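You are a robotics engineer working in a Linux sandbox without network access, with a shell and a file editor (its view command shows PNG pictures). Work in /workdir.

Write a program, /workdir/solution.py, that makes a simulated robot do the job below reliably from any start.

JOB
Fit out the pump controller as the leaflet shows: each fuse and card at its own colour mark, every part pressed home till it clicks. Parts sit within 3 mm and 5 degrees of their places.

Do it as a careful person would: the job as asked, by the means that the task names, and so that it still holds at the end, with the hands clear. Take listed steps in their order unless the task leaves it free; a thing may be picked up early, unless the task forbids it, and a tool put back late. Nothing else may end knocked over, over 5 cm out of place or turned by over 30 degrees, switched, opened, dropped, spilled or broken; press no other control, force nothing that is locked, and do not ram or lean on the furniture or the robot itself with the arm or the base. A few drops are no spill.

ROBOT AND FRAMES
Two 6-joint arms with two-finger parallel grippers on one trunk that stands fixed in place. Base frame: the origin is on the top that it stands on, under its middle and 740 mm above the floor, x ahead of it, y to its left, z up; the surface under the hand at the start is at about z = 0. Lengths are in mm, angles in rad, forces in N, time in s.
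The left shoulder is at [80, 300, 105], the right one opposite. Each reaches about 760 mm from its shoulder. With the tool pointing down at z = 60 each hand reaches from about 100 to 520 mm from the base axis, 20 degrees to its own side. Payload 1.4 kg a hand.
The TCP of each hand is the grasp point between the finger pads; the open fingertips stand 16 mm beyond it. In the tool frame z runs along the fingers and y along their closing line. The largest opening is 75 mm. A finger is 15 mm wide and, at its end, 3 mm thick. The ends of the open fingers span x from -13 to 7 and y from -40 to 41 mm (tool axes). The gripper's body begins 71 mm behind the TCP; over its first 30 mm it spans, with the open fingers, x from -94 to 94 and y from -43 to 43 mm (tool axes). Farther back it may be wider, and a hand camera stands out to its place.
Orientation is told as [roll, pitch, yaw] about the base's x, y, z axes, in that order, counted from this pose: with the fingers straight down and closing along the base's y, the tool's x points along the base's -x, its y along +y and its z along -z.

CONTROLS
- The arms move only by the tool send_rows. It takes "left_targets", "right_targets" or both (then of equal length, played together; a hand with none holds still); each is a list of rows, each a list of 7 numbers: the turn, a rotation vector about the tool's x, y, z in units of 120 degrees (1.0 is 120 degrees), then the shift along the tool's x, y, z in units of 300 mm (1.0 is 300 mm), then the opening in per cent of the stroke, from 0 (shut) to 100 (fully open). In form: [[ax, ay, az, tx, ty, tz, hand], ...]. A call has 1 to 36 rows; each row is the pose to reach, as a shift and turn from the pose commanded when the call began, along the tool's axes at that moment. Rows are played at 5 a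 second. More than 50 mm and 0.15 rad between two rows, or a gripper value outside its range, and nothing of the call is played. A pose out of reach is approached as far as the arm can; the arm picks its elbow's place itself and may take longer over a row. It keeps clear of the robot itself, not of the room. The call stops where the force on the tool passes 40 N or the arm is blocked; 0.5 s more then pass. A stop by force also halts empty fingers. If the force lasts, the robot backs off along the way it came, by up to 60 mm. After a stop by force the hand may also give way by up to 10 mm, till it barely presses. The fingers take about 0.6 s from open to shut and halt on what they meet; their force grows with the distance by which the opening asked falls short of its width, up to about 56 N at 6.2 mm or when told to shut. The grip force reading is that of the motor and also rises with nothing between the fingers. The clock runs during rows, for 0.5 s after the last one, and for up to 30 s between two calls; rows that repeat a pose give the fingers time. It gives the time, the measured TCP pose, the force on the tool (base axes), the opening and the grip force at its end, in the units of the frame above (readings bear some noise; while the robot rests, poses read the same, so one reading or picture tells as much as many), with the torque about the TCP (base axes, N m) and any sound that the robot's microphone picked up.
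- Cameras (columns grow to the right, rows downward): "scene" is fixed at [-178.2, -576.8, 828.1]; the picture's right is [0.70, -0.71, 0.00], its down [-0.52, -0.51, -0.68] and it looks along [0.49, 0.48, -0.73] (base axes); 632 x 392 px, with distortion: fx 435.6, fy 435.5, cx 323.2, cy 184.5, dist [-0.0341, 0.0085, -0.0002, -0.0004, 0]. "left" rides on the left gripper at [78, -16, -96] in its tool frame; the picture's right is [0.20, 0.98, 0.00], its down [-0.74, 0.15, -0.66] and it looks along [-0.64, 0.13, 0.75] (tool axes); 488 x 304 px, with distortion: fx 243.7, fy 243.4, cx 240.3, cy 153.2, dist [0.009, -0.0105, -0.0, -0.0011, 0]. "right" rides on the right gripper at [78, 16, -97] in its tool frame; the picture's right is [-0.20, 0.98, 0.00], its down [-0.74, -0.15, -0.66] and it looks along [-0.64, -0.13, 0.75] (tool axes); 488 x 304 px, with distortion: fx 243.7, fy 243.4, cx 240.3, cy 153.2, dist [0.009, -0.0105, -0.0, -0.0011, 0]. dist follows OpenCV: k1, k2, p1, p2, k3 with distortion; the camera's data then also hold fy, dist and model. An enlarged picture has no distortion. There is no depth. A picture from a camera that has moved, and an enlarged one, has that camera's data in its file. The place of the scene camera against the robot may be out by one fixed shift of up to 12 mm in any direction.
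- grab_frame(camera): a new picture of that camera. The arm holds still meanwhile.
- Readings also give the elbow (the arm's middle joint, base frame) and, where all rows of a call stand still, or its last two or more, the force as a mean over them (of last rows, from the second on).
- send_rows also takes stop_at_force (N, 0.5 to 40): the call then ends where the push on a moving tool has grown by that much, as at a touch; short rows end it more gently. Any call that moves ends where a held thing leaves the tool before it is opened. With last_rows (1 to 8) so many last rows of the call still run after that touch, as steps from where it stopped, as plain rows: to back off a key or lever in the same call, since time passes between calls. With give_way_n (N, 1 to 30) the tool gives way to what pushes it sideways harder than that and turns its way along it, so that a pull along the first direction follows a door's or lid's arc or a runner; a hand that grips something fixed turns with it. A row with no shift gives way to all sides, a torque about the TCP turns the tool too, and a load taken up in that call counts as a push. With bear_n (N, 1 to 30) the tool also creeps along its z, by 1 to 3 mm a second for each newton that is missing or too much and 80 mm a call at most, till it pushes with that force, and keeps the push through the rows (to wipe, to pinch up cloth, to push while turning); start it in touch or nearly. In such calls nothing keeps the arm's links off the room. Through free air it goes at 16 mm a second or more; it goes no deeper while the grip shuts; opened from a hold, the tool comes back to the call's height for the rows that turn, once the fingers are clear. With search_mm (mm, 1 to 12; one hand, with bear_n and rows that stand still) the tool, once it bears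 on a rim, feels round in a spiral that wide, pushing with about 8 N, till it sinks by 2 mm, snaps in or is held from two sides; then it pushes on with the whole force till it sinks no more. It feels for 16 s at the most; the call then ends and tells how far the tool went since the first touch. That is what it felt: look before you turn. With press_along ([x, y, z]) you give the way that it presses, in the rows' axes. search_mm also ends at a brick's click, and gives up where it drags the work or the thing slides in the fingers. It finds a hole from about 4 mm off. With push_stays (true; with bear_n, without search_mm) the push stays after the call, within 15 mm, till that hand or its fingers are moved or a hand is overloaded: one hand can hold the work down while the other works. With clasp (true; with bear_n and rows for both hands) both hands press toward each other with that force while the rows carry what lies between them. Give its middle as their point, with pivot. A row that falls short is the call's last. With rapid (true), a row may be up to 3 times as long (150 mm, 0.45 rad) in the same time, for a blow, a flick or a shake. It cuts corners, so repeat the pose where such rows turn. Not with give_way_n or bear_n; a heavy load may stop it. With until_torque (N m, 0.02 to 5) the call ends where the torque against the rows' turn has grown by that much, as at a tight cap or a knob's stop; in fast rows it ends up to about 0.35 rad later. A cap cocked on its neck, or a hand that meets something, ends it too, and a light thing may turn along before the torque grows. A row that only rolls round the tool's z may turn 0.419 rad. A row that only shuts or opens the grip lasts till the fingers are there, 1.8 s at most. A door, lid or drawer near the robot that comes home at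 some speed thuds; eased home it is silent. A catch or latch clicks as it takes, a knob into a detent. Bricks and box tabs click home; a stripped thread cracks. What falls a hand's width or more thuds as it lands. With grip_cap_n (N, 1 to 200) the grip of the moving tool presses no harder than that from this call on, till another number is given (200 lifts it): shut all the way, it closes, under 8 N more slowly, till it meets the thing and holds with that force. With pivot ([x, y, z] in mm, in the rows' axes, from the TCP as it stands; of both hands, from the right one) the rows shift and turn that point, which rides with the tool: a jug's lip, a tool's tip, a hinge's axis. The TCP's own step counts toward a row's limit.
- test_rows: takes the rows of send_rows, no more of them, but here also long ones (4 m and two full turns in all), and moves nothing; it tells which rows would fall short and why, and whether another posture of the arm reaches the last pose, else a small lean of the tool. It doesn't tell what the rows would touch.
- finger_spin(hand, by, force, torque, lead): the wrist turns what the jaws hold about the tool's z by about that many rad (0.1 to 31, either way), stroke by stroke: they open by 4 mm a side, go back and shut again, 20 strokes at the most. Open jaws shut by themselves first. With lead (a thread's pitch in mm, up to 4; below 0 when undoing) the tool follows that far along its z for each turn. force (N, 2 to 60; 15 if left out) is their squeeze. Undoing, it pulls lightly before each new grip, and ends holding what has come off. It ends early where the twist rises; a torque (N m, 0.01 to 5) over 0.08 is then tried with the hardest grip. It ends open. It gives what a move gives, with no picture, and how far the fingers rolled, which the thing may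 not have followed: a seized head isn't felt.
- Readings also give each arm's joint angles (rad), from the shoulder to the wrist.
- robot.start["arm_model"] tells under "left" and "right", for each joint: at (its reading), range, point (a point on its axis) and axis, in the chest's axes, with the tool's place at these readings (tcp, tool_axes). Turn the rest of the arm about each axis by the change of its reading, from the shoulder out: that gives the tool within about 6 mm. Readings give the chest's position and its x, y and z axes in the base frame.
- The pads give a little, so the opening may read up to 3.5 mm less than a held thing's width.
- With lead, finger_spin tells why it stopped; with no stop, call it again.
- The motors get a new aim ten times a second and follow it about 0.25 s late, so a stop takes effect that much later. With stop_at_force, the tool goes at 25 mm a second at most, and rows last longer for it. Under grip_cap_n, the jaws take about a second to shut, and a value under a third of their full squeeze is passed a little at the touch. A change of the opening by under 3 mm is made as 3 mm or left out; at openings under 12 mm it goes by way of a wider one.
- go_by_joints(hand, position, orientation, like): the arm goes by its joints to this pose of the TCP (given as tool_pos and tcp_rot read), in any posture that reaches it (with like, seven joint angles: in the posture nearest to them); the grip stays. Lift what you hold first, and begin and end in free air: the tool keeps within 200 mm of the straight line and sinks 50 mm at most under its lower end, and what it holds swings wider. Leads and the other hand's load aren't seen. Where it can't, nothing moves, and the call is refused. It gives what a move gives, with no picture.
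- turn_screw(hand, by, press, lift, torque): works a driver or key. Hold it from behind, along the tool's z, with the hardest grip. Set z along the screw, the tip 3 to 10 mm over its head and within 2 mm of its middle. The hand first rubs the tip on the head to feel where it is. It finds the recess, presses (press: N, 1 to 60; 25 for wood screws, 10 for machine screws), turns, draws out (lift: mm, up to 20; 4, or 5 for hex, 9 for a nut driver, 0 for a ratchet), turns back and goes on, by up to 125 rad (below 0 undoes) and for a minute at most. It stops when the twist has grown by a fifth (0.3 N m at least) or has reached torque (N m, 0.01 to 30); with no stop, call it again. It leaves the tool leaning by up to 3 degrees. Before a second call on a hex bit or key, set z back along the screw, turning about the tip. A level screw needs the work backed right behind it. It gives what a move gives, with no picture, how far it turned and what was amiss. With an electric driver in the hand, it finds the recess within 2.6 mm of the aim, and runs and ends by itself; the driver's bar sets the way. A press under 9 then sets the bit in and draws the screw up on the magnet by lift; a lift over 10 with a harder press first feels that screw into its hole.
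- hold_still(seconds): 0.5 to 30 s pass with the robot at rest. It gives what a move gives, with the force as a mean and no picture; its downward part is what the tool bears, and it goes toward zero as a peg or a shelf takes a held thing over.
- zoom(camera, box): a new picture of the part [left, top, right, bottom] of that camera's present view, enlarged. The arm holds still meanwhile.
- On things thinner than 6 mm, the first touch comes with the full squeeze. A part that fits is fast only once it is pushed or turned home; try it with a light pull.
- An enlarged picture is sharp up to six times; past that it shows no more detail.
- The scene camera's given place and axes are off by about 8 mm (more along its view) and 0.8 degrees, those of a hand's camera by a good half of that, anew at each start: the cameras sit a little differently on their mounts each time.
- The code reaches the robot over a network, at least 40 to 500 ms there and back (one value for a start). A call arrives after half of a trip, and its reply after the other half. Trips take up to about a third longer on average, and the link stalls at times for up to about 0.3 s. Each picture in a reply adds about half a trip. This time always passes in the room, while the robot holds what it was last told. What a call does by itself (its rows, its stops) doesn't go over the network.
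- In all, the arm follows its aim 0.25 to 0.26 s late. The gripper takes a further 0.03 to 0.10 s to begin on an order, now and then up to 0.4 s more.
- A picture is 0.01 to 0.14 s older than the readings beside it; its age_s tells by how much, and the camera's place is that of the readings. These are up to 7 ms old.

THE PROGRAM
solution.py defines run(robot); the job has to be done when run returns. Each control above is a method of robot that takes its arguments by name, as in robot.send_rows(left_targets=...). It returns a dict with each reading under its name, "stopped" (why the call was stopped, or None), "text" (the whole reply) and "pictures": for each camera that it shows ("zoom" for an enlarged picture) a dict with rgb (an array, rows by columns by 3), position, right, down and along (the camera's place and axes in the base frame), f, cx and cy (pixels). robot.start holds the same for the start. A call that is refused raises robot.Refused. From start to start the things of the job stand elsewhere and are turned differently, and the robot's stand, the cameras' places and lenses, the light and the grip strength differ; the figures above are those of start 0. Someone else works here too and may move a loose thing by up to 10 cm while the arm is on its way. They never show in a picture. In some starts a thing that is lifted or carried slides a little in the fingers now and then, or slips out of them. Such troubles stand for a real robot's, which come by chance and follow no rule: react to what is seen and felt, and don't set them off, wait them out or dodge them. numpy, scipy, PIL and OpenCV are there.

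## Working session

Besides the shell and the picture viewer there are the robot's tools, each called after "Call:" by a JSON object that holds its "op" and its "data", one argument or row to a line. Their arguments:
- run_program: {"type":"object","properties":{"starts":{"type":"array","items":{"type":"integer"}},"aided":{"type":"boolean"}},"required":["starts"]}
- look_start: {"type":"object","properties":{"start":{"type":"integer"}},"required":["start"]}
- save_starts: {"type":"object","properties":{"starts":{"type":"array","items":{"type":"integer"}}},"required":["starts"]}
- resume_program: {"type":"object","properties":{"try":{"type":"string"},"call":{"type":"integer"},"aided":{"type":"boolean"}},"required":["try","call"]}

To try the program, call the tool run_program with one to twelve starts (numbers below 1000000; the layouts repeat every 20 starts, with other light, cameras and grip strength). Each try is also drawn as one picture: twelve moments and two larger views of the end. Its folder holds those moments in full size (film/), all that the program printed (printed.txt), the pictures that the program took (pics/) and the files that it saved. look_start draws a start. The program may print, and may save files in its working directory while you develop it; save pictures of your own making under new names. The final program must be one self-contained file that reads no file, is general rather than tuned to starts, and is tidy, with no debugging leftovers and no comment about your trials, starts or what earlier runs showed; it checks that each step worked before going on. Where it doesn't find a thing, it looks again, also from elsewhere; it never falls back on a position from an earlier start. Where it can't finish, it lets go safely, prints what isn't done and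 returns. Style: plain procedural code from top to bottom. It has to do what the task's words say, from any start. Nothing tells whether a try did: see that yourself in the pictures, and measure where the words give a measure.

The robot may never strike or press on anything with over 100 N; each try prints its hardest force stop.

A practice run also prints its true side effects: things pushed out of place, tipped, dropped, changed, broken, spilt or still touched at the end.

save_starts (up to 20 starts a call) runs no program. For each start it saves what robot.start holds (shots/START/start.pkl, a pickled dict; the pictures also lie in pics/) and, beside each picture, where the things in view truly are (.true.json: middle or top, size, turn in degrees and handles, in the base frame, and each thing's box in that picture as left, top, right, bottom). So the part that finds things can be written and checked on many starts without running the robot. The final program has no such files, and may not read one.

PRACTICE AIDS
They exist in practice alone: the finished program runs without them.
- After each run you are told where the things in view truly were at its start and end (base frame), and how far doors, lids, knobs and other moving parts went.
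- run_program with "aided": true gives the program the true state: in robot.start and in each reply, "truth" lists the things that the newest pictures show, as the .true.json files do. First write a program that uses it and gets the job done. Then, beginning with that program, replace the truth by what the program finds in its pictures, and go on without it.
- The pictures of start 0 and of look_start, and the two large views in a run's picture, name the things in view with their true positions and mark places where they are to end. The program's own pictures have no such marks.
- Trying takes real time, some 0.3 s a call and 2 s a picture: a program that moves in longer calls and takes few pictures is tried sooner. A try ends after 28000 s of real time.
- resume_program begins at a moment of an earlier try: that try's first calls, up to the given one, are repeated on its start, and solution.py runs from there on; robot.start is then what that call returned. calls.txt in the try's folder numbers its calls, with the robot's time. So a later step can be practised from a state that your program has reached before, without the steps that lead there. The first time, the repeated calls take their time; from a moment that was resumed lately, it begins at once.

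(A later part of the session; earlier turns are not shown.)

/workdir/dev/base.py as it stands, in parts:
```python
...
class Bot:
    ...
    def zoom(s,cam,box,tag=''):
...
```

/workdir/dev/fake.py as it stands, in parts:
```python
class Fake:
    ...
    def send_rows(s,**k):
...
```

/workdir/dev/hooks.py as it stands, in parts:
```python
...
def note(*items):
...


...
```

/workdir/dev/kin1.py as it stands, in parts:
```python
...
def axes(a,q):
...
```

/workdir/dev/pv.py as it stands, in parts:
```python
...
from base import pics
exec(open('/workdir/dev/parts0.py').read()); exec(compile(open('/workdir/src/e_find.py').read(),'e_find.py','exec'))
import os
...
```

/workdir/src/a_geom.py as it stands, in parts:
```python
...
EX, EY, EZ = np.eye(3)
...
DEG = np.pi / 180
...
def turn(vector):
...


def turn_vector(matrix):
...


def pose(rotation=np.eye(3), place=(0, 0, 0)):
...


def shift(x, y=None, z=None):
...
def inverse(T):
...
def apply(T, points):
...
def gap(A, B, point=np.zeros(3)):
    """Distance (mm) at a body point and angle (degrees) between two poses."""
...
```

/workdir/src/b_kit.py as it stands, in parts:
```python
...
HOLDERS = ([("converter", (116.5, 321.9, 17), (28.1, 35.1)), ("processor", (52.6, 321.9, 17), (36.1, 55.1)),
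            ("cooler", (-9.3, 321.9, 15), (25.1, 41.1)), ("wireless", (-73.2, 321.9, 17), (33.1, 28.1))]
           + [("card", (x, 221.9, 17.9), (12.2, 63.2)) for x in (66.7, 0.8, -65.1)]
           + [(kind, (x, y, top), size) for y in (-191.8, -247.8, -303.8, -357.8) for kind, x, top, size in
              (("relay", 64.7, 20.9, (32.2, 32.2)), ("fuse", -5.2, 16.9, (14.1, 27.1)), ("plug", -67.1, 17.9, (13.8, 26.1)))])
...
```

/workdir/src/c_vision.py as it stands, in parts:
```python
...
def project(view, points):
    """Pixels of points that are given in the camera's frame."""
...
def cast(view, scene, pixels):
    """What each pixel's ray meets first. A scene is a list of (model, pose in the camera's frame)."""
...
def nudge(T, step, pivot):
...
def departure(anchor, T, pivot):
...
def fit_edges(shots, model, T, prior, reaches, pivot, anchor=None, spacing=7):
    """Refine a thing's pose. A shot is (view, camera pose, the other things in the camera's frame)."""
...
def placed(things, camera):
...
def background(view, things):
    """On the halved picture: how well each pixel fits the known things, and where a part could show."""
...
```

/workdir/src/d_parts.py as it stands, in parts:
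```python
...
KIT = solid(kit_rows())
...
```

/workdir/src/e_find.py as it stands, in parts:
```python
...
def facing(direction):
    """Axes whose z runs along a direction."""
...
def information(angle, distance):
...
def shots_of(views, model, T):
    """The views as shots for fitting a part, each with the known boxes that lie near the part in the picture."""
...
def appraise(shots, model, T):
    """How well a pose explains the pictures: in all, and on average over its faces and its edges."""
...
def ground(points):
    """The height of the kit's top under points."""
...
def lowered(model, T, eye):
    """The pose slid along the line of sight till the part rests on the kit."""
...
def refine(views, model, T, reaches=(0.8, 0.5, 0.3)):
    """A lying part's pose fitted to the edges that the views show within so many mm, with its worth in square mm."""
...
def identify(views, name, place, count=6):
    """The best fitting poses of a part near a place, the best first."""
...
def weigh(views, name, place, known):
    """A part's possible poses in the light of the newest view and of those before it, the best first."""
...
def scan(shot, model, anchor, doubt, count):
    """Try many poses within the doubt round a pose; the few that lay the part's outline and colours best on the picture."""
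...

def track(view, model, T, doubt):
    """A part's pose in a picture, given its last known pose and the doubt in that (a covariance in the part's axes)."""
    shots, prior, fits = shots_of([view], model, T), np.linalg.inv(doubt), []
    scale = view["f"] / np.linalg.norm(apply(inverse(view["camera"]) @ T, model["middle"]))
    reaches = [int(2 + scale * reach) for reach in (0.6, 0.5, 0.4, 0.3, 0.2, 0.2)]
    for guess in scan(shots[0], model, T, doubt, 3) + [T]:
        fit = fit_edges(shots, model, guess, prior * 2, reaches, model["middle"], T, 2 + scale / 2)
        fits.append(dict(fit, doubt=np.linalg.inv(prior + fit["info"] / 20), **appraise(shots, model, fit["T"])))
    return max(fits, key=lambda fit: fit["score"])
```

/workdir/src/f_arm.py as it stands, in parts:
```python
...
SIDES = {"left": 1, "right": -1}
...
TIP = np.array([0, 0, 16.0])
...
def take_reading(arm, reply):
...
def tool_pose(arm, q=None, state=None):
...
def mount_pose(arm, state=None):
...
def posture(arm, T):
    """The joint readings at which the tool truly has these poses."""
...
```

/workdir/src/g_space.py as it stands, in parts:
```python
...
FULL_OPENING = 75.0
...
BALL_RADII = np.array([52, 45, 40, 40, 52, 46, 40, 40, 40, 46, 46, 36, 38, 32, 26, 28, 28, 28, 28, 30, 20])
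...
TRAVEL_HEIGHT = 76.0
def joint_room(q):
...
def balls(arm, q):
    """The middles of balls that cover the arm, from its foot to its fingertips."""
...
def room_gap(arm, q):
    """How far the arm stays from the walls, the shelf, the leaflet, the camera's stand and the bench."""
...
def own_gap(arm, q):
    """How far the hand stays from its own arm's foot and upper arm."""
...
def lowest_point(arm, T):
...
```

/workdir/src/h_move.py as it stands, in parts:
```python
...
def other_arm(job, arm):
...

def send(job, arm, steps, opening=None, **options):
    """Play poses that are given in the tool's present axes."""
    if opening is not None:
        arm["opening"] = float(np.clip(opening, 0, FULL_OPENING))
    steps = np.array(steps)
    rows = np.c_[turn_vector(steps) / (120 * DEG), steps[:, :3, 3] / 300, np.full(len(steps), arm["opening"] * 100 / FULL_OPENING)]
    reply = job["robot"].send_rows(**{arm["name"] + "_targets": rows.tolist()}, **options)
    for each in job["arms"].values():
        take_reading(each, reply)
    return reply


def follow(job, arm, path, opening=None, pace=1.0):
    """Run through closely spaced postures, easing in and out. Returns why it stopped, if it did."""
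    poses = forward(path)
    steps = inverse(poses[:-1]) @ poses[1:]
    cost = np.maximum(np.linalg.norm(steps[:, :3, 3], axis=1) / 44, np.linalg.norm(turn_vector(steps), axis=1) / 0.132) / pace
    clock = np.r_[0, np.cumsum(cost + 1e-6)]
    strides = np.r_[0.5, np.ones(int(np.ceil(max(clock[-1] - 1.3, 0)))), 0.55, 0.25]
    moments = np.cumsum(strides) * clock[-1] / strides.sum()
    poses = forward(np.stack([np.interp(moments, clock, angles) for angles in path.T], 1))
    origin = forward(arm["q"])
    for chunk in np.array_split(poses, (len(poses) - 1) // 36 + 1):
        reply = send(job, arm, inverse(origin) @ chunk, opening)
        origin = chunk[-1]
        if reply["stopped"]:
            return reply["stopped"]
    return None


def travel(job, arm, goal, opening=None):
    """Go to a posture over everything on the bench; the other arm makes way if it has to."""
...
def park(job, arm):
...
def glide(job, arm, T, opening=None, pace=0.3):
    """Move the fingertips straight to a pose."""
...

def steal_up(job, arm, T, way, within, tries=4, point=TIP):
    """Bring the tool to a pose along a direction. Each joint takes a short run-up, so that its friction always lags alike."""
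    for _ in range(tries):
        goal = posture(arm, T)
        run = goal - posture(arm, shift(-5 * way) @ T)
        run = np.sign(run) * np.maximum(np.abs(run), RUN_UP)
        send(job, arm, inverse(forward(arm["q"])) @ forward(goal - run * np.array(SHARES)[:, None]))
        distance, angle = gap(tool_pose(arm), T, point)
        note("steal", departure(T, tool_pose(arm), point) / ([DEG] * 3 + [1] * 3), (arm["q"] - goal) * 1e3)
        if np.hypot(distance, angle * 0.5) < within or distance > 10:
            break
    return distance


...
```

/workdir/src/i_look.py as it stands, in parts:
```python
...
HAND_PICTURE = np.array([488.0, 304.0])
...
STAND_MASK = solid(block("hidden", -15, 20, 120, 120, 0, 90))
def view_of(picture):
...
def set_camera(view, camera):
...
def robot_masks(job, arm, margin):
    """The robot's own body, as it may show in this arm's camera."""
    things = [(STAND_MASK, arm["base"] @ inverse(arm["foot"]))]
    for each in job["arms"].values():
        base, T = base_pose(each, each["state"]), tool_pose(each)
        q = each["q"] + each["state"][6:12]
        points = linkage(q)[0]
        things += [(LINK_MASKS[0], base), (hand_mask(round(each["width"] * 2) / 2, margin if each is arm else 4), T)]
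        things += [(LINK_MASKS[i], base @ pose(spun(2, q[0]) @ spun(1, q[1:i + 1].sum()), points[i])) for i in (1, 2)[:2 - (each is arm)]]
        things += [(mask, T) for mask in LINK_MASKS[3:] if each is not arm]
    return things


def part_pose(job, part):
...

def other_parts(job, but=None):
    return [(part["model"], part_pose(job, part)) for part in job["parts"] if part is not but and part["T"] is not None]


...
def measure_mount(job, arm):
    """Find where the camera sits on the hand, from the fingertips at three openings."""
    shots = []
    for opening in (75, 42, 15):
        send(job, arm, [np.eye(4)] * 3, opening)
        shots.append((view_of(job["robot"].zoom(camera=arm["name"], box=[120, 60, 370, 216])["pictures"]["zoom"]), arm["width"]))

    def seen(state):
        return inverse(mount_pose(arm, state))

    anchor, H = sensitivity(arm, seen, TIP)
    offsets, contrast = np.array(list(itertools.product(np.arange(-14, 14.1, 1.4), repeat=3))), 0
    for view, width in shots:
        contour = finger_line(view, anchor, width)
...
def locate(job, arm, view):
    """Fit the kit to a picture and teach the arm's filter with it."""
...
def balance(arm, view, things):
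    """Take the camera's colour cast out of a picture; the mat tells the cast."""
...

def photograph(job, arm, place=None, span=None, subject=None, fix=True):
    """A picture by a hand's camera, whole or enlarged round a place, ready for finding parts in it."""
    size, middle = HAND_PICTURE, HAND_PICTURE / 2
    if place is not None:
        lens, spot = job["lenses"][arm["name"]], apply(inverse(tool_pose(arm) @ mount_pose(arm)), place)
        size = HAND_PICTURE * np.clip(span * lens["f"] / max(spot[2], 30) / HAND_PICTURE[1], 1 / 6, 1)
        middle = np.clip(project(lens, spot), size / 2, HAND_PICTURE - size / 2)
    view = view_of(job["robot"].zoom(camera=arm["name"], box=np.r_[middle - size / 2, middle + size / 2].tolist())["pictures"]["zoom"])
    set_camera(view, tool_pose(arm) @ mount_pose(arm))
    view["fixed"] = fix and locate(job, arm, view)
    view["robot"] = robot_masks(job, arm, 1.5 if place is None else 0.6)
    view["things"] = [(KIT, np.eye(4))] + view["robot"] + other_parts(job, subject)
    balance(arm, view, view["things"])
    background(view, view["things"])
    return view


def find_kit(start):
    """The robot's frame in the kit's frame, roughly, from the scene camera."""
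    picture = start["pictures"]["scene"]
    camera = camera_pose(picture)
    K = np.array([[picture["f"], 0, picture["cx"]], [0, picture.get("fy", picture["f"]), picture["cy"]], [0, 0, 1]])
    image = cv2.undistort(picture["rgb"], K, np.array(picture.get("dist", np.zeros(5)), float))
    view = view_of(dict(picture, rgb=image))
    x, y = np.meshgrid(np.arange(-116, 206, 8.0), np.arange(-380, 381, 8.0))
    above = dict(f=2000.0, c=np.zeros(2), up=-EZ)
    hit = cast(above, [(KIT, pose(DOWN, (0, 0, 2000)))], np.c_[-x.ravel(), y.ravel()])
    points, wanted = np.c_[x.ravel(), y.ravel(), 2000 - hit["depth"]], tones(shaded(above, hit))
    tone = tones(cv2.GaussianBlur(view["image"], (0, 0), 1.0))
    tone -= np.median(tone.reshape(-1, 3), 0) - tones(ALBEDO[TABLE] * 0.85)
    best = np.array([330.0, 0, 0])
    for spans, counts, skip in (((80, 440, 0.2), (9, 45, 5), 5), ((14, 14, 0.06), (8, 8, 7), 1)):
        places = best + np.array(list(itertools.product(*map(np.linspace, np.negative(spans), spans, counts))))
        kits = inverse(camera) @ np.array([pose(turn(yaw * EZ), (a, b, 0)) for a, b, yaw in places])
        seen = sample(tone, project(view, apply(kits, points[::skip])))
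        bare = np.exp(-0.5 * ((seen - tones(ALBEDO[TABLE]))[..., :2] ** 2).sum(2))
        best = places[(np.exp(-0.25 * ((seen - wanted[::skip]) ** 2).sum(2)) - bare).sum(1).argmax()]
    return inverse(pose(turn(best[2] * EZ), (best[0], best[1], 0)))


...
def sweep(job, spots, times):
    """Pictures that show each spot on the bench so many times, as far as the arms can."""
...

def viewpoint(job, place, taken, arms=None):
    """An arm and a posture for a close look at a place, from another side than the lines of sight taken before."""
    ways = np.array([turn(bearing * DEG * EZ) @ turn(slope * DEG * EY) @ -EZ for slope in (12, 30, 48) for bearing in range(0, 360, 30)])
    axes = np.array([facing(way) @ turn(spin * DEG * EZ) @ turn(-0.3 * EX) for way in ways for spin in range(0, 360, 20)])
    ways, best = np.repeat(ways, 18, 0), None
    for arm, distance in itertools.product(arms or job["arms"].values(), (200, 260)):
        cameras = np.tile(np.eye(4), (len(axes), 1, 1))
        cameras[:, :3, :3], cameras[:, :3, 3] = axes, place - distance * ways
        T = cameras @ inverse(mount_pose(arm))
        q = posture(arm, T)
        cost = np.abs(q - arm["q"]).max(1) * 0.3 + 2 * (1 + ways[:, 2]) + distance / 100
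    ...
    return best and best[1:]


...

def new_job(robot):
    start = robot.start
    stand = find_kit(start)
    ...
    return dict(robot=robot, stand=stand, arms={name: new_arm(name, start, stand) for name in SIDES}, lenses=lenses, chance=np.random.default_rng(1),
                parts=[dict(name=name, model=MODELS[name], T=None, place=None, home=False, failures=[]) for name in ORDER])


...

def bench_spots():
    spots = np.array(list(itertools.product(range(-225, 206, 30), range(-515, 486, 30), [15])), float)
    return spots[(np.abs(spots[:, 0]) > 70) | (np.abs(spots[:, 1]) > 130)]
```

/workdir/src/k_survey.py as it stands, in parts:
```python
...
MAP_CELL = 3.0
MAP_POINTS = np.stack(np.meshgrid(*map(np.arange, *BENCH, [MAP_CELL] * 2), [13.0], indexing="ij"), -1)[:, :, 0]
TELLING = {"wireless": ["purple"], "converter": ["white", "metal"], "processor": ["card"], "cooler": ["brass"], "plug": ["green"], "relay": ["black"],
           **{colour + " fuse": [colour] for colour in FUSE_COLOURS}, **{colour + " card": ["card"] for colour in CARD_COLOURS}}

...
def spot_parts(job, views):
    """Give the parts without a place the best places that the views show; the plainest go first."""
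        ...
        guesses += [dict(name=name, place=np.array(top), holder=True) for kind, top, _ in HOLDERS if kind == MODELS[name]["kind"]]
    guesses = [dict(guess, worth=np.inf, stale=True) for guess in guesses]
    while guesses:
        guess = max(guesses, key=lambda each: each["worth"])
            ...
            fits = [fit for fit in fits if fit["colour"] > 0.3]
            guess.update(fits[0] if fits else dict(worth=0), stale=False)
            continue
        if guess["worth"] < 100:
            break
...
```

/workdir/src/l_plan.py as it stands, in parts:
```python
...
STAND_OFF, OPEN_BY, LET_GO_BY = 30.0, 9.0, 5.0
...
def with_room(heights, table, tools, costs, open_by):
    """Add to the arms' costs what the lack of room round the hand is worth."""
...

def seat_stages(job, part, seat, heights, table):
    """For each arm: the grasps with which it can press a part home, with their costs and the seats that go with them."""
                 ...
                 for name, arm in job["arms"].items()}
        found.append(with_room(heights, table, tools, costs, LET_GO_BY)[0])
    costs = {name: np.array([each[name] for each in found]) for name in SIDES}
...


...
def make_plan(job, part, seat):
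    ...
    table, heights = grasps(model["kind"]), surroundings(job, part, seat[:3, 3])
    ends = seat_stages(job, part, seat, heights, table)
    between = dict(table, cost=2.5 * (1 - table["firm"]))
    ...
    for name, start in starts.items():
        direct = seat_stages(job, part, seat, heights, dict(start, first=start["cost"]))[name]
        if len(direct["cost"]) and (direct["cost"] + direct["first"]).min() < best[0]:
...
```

```bash
cd /workdir; cp -r src dev/src_bak1; python - <<'E'
import re
def sub(f,a,b):
    s=open('src/'+f).read(); assert s.count(a)==1,(f,a,s.count(a)); open('src/'+f,'w').write(s.replace(a,b))
def cut(f,start,end,new):
    s=open('src/'+f).read(); i=s.index(start); j=s.index(end,i+1) if end else len(s); open('src/'+f,'w').write(s[:i]+new+s[j:])

cut('e_find.py','def track(',None,'''def track(view, model, T, doubt):
    """A part's pose in a picture, given its last known pose and the doubt in that (a covariance in the part's axes)."""
    shots, prior, middle, fits = shots_of([view], model, T), np.linalg.inv(doubt), model["middle"], []
    sight = middle - apply(inverse(T), view["camera"][:3, 3])
    reaches = [int(2 + view["f"] / np.linalg.norm(sight) * reach) for reach in (0.6, 0.5, 0.4, 0.3, 0.2, 0.2)]
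    for guess in scan(shots[0], model, T, doubt, 3) + [T]:
        fit = fit_edges(shots, model, guess, prior * 2, reaches, middle, T, reaches[1])
        fits.append(dict(fit, **appraise(shots, model, fit["T"])))
    fit = max(fits, key=lambda each: each["score"])
    flaws = np.linalg.inv(information(20 / np.linalg.norm(model["size"]), 0.12))
    flaws[3:, 3:] += np.outer(sight, sight) * (0.22 / np.linalg.norm(model["size"])) ** 2
    trust = np.linalg.inv(np.eye(6) + fit["info"] @ flaws + 3 * np.eye(6))
    doubt = np.linalg.inv(prior + trust @ fit["info"])
    step = doubt @ trust @ (fit["info"] + 2 * prior) @ departure(T, fit["T"], middle)
    return dict(fit, seen=fit["T"], T=nudge(T, step, middle), doubt=doubt)
''')
sub('e_find.py','np.linalg.inv(np.eye(6) + fit["info"] @ flaws + 3 * np.eye(6))','np.linalg.inv(4 * np.eye(6) + fit["info"] @ flaws)')

# moving
cut('h_move.py','def steal_up(',None,'''def creep(job, arm, goal, backs):
    """Come to a pose along the tool's axis in short glides, each of which mends the last. False if something is in the way."""
    for back in backs + (0, 0):
        if glide(job, arm, goal @ shift(0, 0, -back)):
            return False
        miss = departure(goal, tool_pose(arm), TIP)[3:]
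        if back == 0 and np.abs(miss).max() < 1.3:
            break
    note("crept", miss)
    return np.linalg.norm(miss) < 3.5


def rise(job, arm, height):
    return glide(job, arm, shift(0, 0, height) @ tool_pose(arm), pace=0.25)
''')
cut('h_move.py','def send(','def follow(','''def send(job, arm, steps, opening=None, **options):
    """Play poses that are given in the tool's present axes. A part that has left the fingers counts as lost."""
    if opening is not None:
        arm["opening"] = float(np.clip(opening, 0, FULL_OPENING))
    steps = np.array(steps)
    rows = np.c_[turn_vector(steps) / (120 * DEG), steps[:, :3, 3] / 300, np.full(len(steps), arm["opening"] * 100 / FULL_OPENING)]
    try:
        reply = job["robot"].send_rows(**{arm["name"] + "_targets": rows.tolist()}, **options)
    except job["robot"].Refused as refusal:
        note("REFUSED", refusal)
        return dict(stopped=str(refusal))
    for each in job["arms"].values():
        take_reading(each, reply)
        if each["part"] is not None and each["width"] < 0.3:
            note("LOST", each["part"]["name"], tool_pose(each)[:3, 3])
            each["part"].update(T=None, place=apply(tool_pose(each) @ each["in_hand"], each["part"]["model"]["middle"]))
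            each["part"] = None
    return reply


def set_fingers(job, arm, opening):
    send(job, arm, [np.eye(4)] * 2, opening)


''')

# pictures
sub('i_look.py','margin if each is arm else 4), T)]','margin if each is arm else 4 if each["part"] is None else 1.6), T)]')
cut('i_look.py','def photograph(','def find_kit(','''def picture_of(job, arm, middle=HAND_PICTURE / 2, size=HAND_PICTURE):
    return view_of(job["robot"].zoom(camera=arm["name"], box=np.r_[middle - size / 2, middle + size / 2].tolist())["pictures"]["zoom"])


def photograph(job, arm, place=None, span=None, subject=None, fix=True):
    """A picture by a hand's camera, whole or enlarged round a place, ready for finding parts in it."""
    size, middle = HAND_PICTURE, HAND_PICTURE / 2
    if place is not None:
        lens, spot = job["lenses"][arm["name"]], apply(inverse(tool_pose(arm) @ mount_pose(arm)), place)
        size = HAND_PICTURE * np.clip(span * lens["f"] / max(spot[2], 30) / HAND_PICTURE[1], 1 / 6, 1)
        middle = np.clip(project(lens, spot), size / 2, HAND_PICTURE - size / 2)
    view = picture_of(job, arm, middle, size)
    view["fixed"] = fix and (locate(job, arm, view) or place is not None and locate(job, arm, picture_of(job, arm)))
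    set_camera(view, tool_pose(arm) @ mount_pose(arm))
    view["robot"] = robot_masks(job, arm, 1.5 if place is None else 0.6)
    view["things"] = [(KIT, np.eye(4))] + view["robot"] + other_parts(job, subject)
    balance(arm, view, view["things"])
    background(view, view["things"])
    return view


''')
sub('i_look.py','''        shots.append((view_of(job["robot"].zoom(camera=arm["name"], box=[120, 60, 370, 216])["pictures"]["zoom"]), arm["width"]))''',
'''        shots.append((picture_of(job, arm, np.array([245, 138]), np.array([250, 156])), arm["width"]))''')
cut('i_look.py','def viewpoint(','def new_job(','''SIGHT_LINES = np.array([turn(bearing * DEG * EZ) @ turn(slope * DEG * EY) @ -EZ for slope in (12, 30, 46, 60) for bearing in range(0, 360, 30)])
SIGHT_AXES = np.array([[facing(way) @ turn(spin * DEG * EZ) @ turn(-0.3 * EX) for spin in range(0, 360, 20)] for way in SIGHT_LINES])


def shown_shares(things, model, T, points):
    """For each line of sight: the share of some points of a part that other things do not hide."""
    shares, lens = [], dict(f=1000.0, c=np.zeros(2))
    for way in SIGHT_LINES:
        scene = placed([(model, T)] + things, pose(facing(way), apply(T, model["middle"]) - 200 * way))
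        shares.append(np.mean(cast(lens, scene, project(lens, apply(scene[0][1], points * 0.99)))["thing"] == 0))
    return np.array(shares)


def viewpoints(job, place, costs):
    """Arms, postures and lines of sight for a close look at a place, the best first. Costs rate the lines for each arm."""
    found = []
    for name, distance in itertools.product(costs, (200, 260)):
        arm, cameras = job["arms"][name], np.tile(np.eye(4), SIGHT_AXES.shape[:2] + (1, 1))
        cameras[..., :3, :3], cameras[..., :3, 3] = SIGHT_AXES, place - distance * SIGHT_LINES[:, None]
        T = cameras @ inverse(mount_pose(arm))
        q = posture(arm, T)
        cost = costs[name][:, None] + 0.3 * np.abs(q - arm["q"]).max(-1) + distance / 100
        cost[(joint_room(q) < 0.03) | (lowest_point(arm, T) < TRAVEL_HEIGHT - 3) | (np.minimum(room_gap(arm, q), own_gap(arm, q)) < 14)] = np.inf
        found += [(cost[i, j], arm, q[i, j], SIGHT_LINES[i]) for i, j in zip(*np.nonzero(cost < cost.min(1, keepdims=True) + 0.15))]
    return [each[1:] for each in sorted(found, key=lambda each: each[0])]


def close_look(job, part, place, taken):
    """An enlarged picture of a part near a place, from another side than the lines of sight taken; its own is added to them."""
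    model, T = part["model"], shift(place - part["model"]["middle"]) if part["T"] is None else part["T"]
    cost = 2 * (1 + SIGHT_LINES[:, 2]) + sum(4 * np.exp(-np.sum((SIGHT_LINES - way) ** 2, 1) / 0.5) for way in taken)
    cost -= 4 * shown_shares([(KIT, np.eye(4)), (STAND_MASK, job["stand"])] + other_parts(job, part), model, T, model["skin"][::3])
    for arm, q, way in viewpoints(job, place, dict.fromkeys(SIDES, cost))[:12:3]:
        other = other_arm(job, arm)
        if (np.linalg.norm(balls(other, other["q"]) - place + way * np.arange(0, 201, 40)[:, None, None], axis=2) < BALL_RADII + 35).any():
            park(job, other)
        if travel(job, arm, q, 0):
            taken.append(way)
            return photograph(job, arm, place, np.linalg.norm(model["size"]) * 1.2 + 25, part)
    return None


''')
sub('i_look.py','T=None, place=None, home=False, failures=[])','T=None, place=None, home=False, tries=0, failures=[], leads=[], refuted=[])')
cut('i_look.py','def bench_spots(',None,'''def bench_spots():
    return np.array(list(itertools.product(range(-225, 206, 30), range(-515, 486, 30), [15])), float)
''')

# survey
sub('k_survey.py','''[13.0], indexing="ij"), -1)[:, :, 0]
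''','''[13.0], indexing="ij"), -1)[:, :, 0]
MAP_POINTS[(np.abs(MAP_POINTS[..., :2]) < (85, 145)).all(2), 2] += 16
''')
sub('k_survey.py','''    guesses = [dict(guess, worth=np.inf, stale=True) for guess in guesses]
''','''    refuted = [(part["name"], place) for part in missing for place in part["refuted"]]
    guesses = leads = [dict(guess, worth=np.inf, promise=0, stale=True) for guess in guesses
                       if not any(name == guess["name"] and np.linalg.norm((place - guess["place"])[:2]) < 12 for name, place in refuted)]
''')
sub('k_survey.py','''            guess.update(fits[0] if fits else dict(worth=0), stale=False)
''','''            guess.update(fits[0] if fits else dict(worth=0), stale=False)
            guess["promise"] = max(guess["promise"], guess["worth"])
''')
s=open('src/k_survey.py').read()
s+='''    for part in missing:
        part["leads"] = [guess["place"] for guess in sorted(leads, key=lambda each: -each["promise"])
                         if guess["name"] == part["name"] and (guess["promise"] > 30 or "holder" not in guess)]


def resting(model, T, eye):
    """The pose brought down on the kit, if it is nearly there."""
    points = apply(T, model["skin"])
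    return lowered(model, T, eye) if abs(np.sort(points[:, 2] - ground(points))[2]) < 2.5 else T


def settle(part, T, eye):
    """Take a measured pose as the part's; in a holder, a part stands upright."""
    model = part["model"]
    held = [shift(top) @ twin for kind, top, _ in HOLDERS for twin in model["twins"] if kind == model["kind"]]
    part["T"] = next((each for each in held if max(np.divide(gap(T, each), (1.2, 2))) < 1), T)
    if part["T"] is T and min(gap(T, each)[0] for each in held) > 4:
        part["T"] = resting(model, T, eye)
    part["place"] = apply(part["T"], model["middle"])


def convincing(fit):
    return fit["colour"] > 0.55 and fit["support"] > 0.28


def study(job, part, place):
    """Look at a place closely, from several sides, till the part's pose is plain. False if the part is not there."""
    model, views, taken = part["model"], [], []
    known = [] if part["T"] is None else [part["T"]]
    rivals = [] if known else [other for other in job["parts"] if other["T"] is not None and not other["home"]
                               and np.linalg.norm(apply(other["T"], other["model"]["middle"]) - place) < 14]
    while len(views) < 4:
        view = close_look(job, part, place, taken, rivals)
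        if view is None:
            break
        views.append(view)
        fits = weigh(views, part["name"], place, known)
        note("study", part["name"], apply(fits[0]["T"], model["middle"]), fits[0]["T"][2, :3], np.array([fit["worth"] for fit in fits[:3]]), fits[0]["colour"], fits[0]["support"], fits[0]["newest"]["colour"])
        snap("study", view, model, fits[0]["T"])
        if fits[0]["colour"] < 0.1 or len(views) > 1 and not convincing(fits[0]):
            break
        known, place = [fit["T"] for fit in fits[:4]], apply(fits[0]["T"], model["middle"])
        if len(views) > 1 and (len(fits) == 1 or fits[0]["worth"] - fits[1]["worth"] > min(150, 0.15 * fits[0]["worth"])):
            break
    part["T"] = None
    if not views or not convincing(fits[0]):
        part["refuted"].append(place)
        return False
    T = fits[0]["T"]
    if fits[0]["newest"]["colour"] < 0.2:
        return False
    for other in job["parts"]:
        alike = other["model"]["kind"] == model["kind"] and other["name"] != part["name"] and not other["home"]
        if alike or any(other is rival for rival in rivals):
            fit = refine(views, other["model"], T) if alike else identify(views, other["name"], place)[0]
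            if fit["worth"] > refine(views, model, T)["worth"] * 1.03:
                note("it is", other["name"])
                part["refuted"].append(place)
                part["leads"] += [] if other["T"] is None else [apply(other["T"], other["model"]["middle"])]
                other["T"] = fit["T"]
                return False
    for rival in rivals:
        rival.update(T=None, place=None)
    settle(part, T, views[0]["camera"][:3, 3])
    return True


def find_part(job, part):
    """Make sure of a part's pose: where it was last seen, then round that place, then all over the bench."""
    part["refuted"] = []
    if part["T"] is not None:
        part["place"] = apply(part["T"], part["model"]["middle"])
    for reach in (0, 135, 2000):
        if reach == 2000 or reach and part["place"] is not None:
            note("search", part["name"], reach, part["place"])
            spots = bench_spots()
            spot_parts(job, sweep(job, spots if reach == 2000 else spots[np.linalg.norm((spots - part["place"])[:, :2], axis=1) < reach], 2))
        if part["T"] is not None and study(job, part, apply(part["T"], part["model"]["middle"])):
            return True
        if reach or part["place"] is None:
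            leads = [place for place in part["leads"] if all(np.linalg.norm(place - other) > 12 for other in part["refuted"])]
            part["leads"] = []
            if any(study(job, part, place) for place in leads[:3]):
                return True
    return False
'''
open('src/k_survey.py','w').write(s)
sub('i_look.py','def close_look(job, part, place, taken):','def close_look(job, part, place, taken, rivals):')
sub('i_look.py','''def other_parts(job, but=None):
    return [(part["model"], part_pose(job, part)) for part in job["parts"] if part is not but and part["T"] is not None]''',
'''def other_parts(job, *but):
    return [(part["model"], part_pose(job, part)) for part in job["parts"] if part["T"] is not None and all(part is not each for each in but)]''')
sub('i_look.py','place=None, span=None, subject=None, fix=True)','place=None, span=None, subjects=(), fix=True)')
sub('i_look.py','view["robot"] + other_parts(job, subject)','view["robot"] + other_parts(job, *subjects)')
sub('i_look.py','+ other_parts(job, part), model, T, model["skin"][::3])','+ other_parts(job, part, *rivals), model, T, model["skin"][::3])')
sub('i_look.py','* 1.2 + 25, part)','* 1.2 + 25, [part] + rivals)')

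# plan margins
sub('l_plan.py','def seat_stages(job, part, seat, heights, table):','def seat_stages(job, part, seat, heights, table, margin):')
sub('l_plan.py','''        found.append(with_room(heights, table, tools, costs, LET_GO_BY)[0])''','''        found.append(with_room(heights, table, shift(0, 0, -margin) @ tools, costs, LET_GO_BY)[0])''')
sub('l_plan.py','ends = seat_stages(job, part, seat, heights, table)','ends = seat_stages(job, part, seat, heights, table, 1.2)')
sub('l_plan.py','dict(start, first=start["cost"]))[name]','dict(start, first=start["cost"]), 0 if holder else 1.2)[name]')
E
grep -n "seen" src/e_find.py | head
```

```text
26:    """A part's colours and edge directions on a coarse grid, as seen from all round."""
36:            seen = cast(view, scene, pixels)["colour"].reshape(fine, fine, 1)
42:            maps.append(np.dstack([pooled((seen == colours).astype(np.float32), 2), np.minimum(edges, 1)]).ravel())
249:        seen = np.float32(np.r_[line["points"], faces] - middle) @ turns.transpose(0, 2, 1) + np.float32(apply(local, middle + steps[:, 3:]))[:, None]
250:        u, v = np.moveaxis(np.clip(project(view, seen) + 0.5, 0, np.array(votes.shape[1::-1]) * 2 - 1).astype(int), -1, 0)
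276:    return dict(fit, seen=fit["T"], T=nudge(T, step, middle), doubt=doubt)
```

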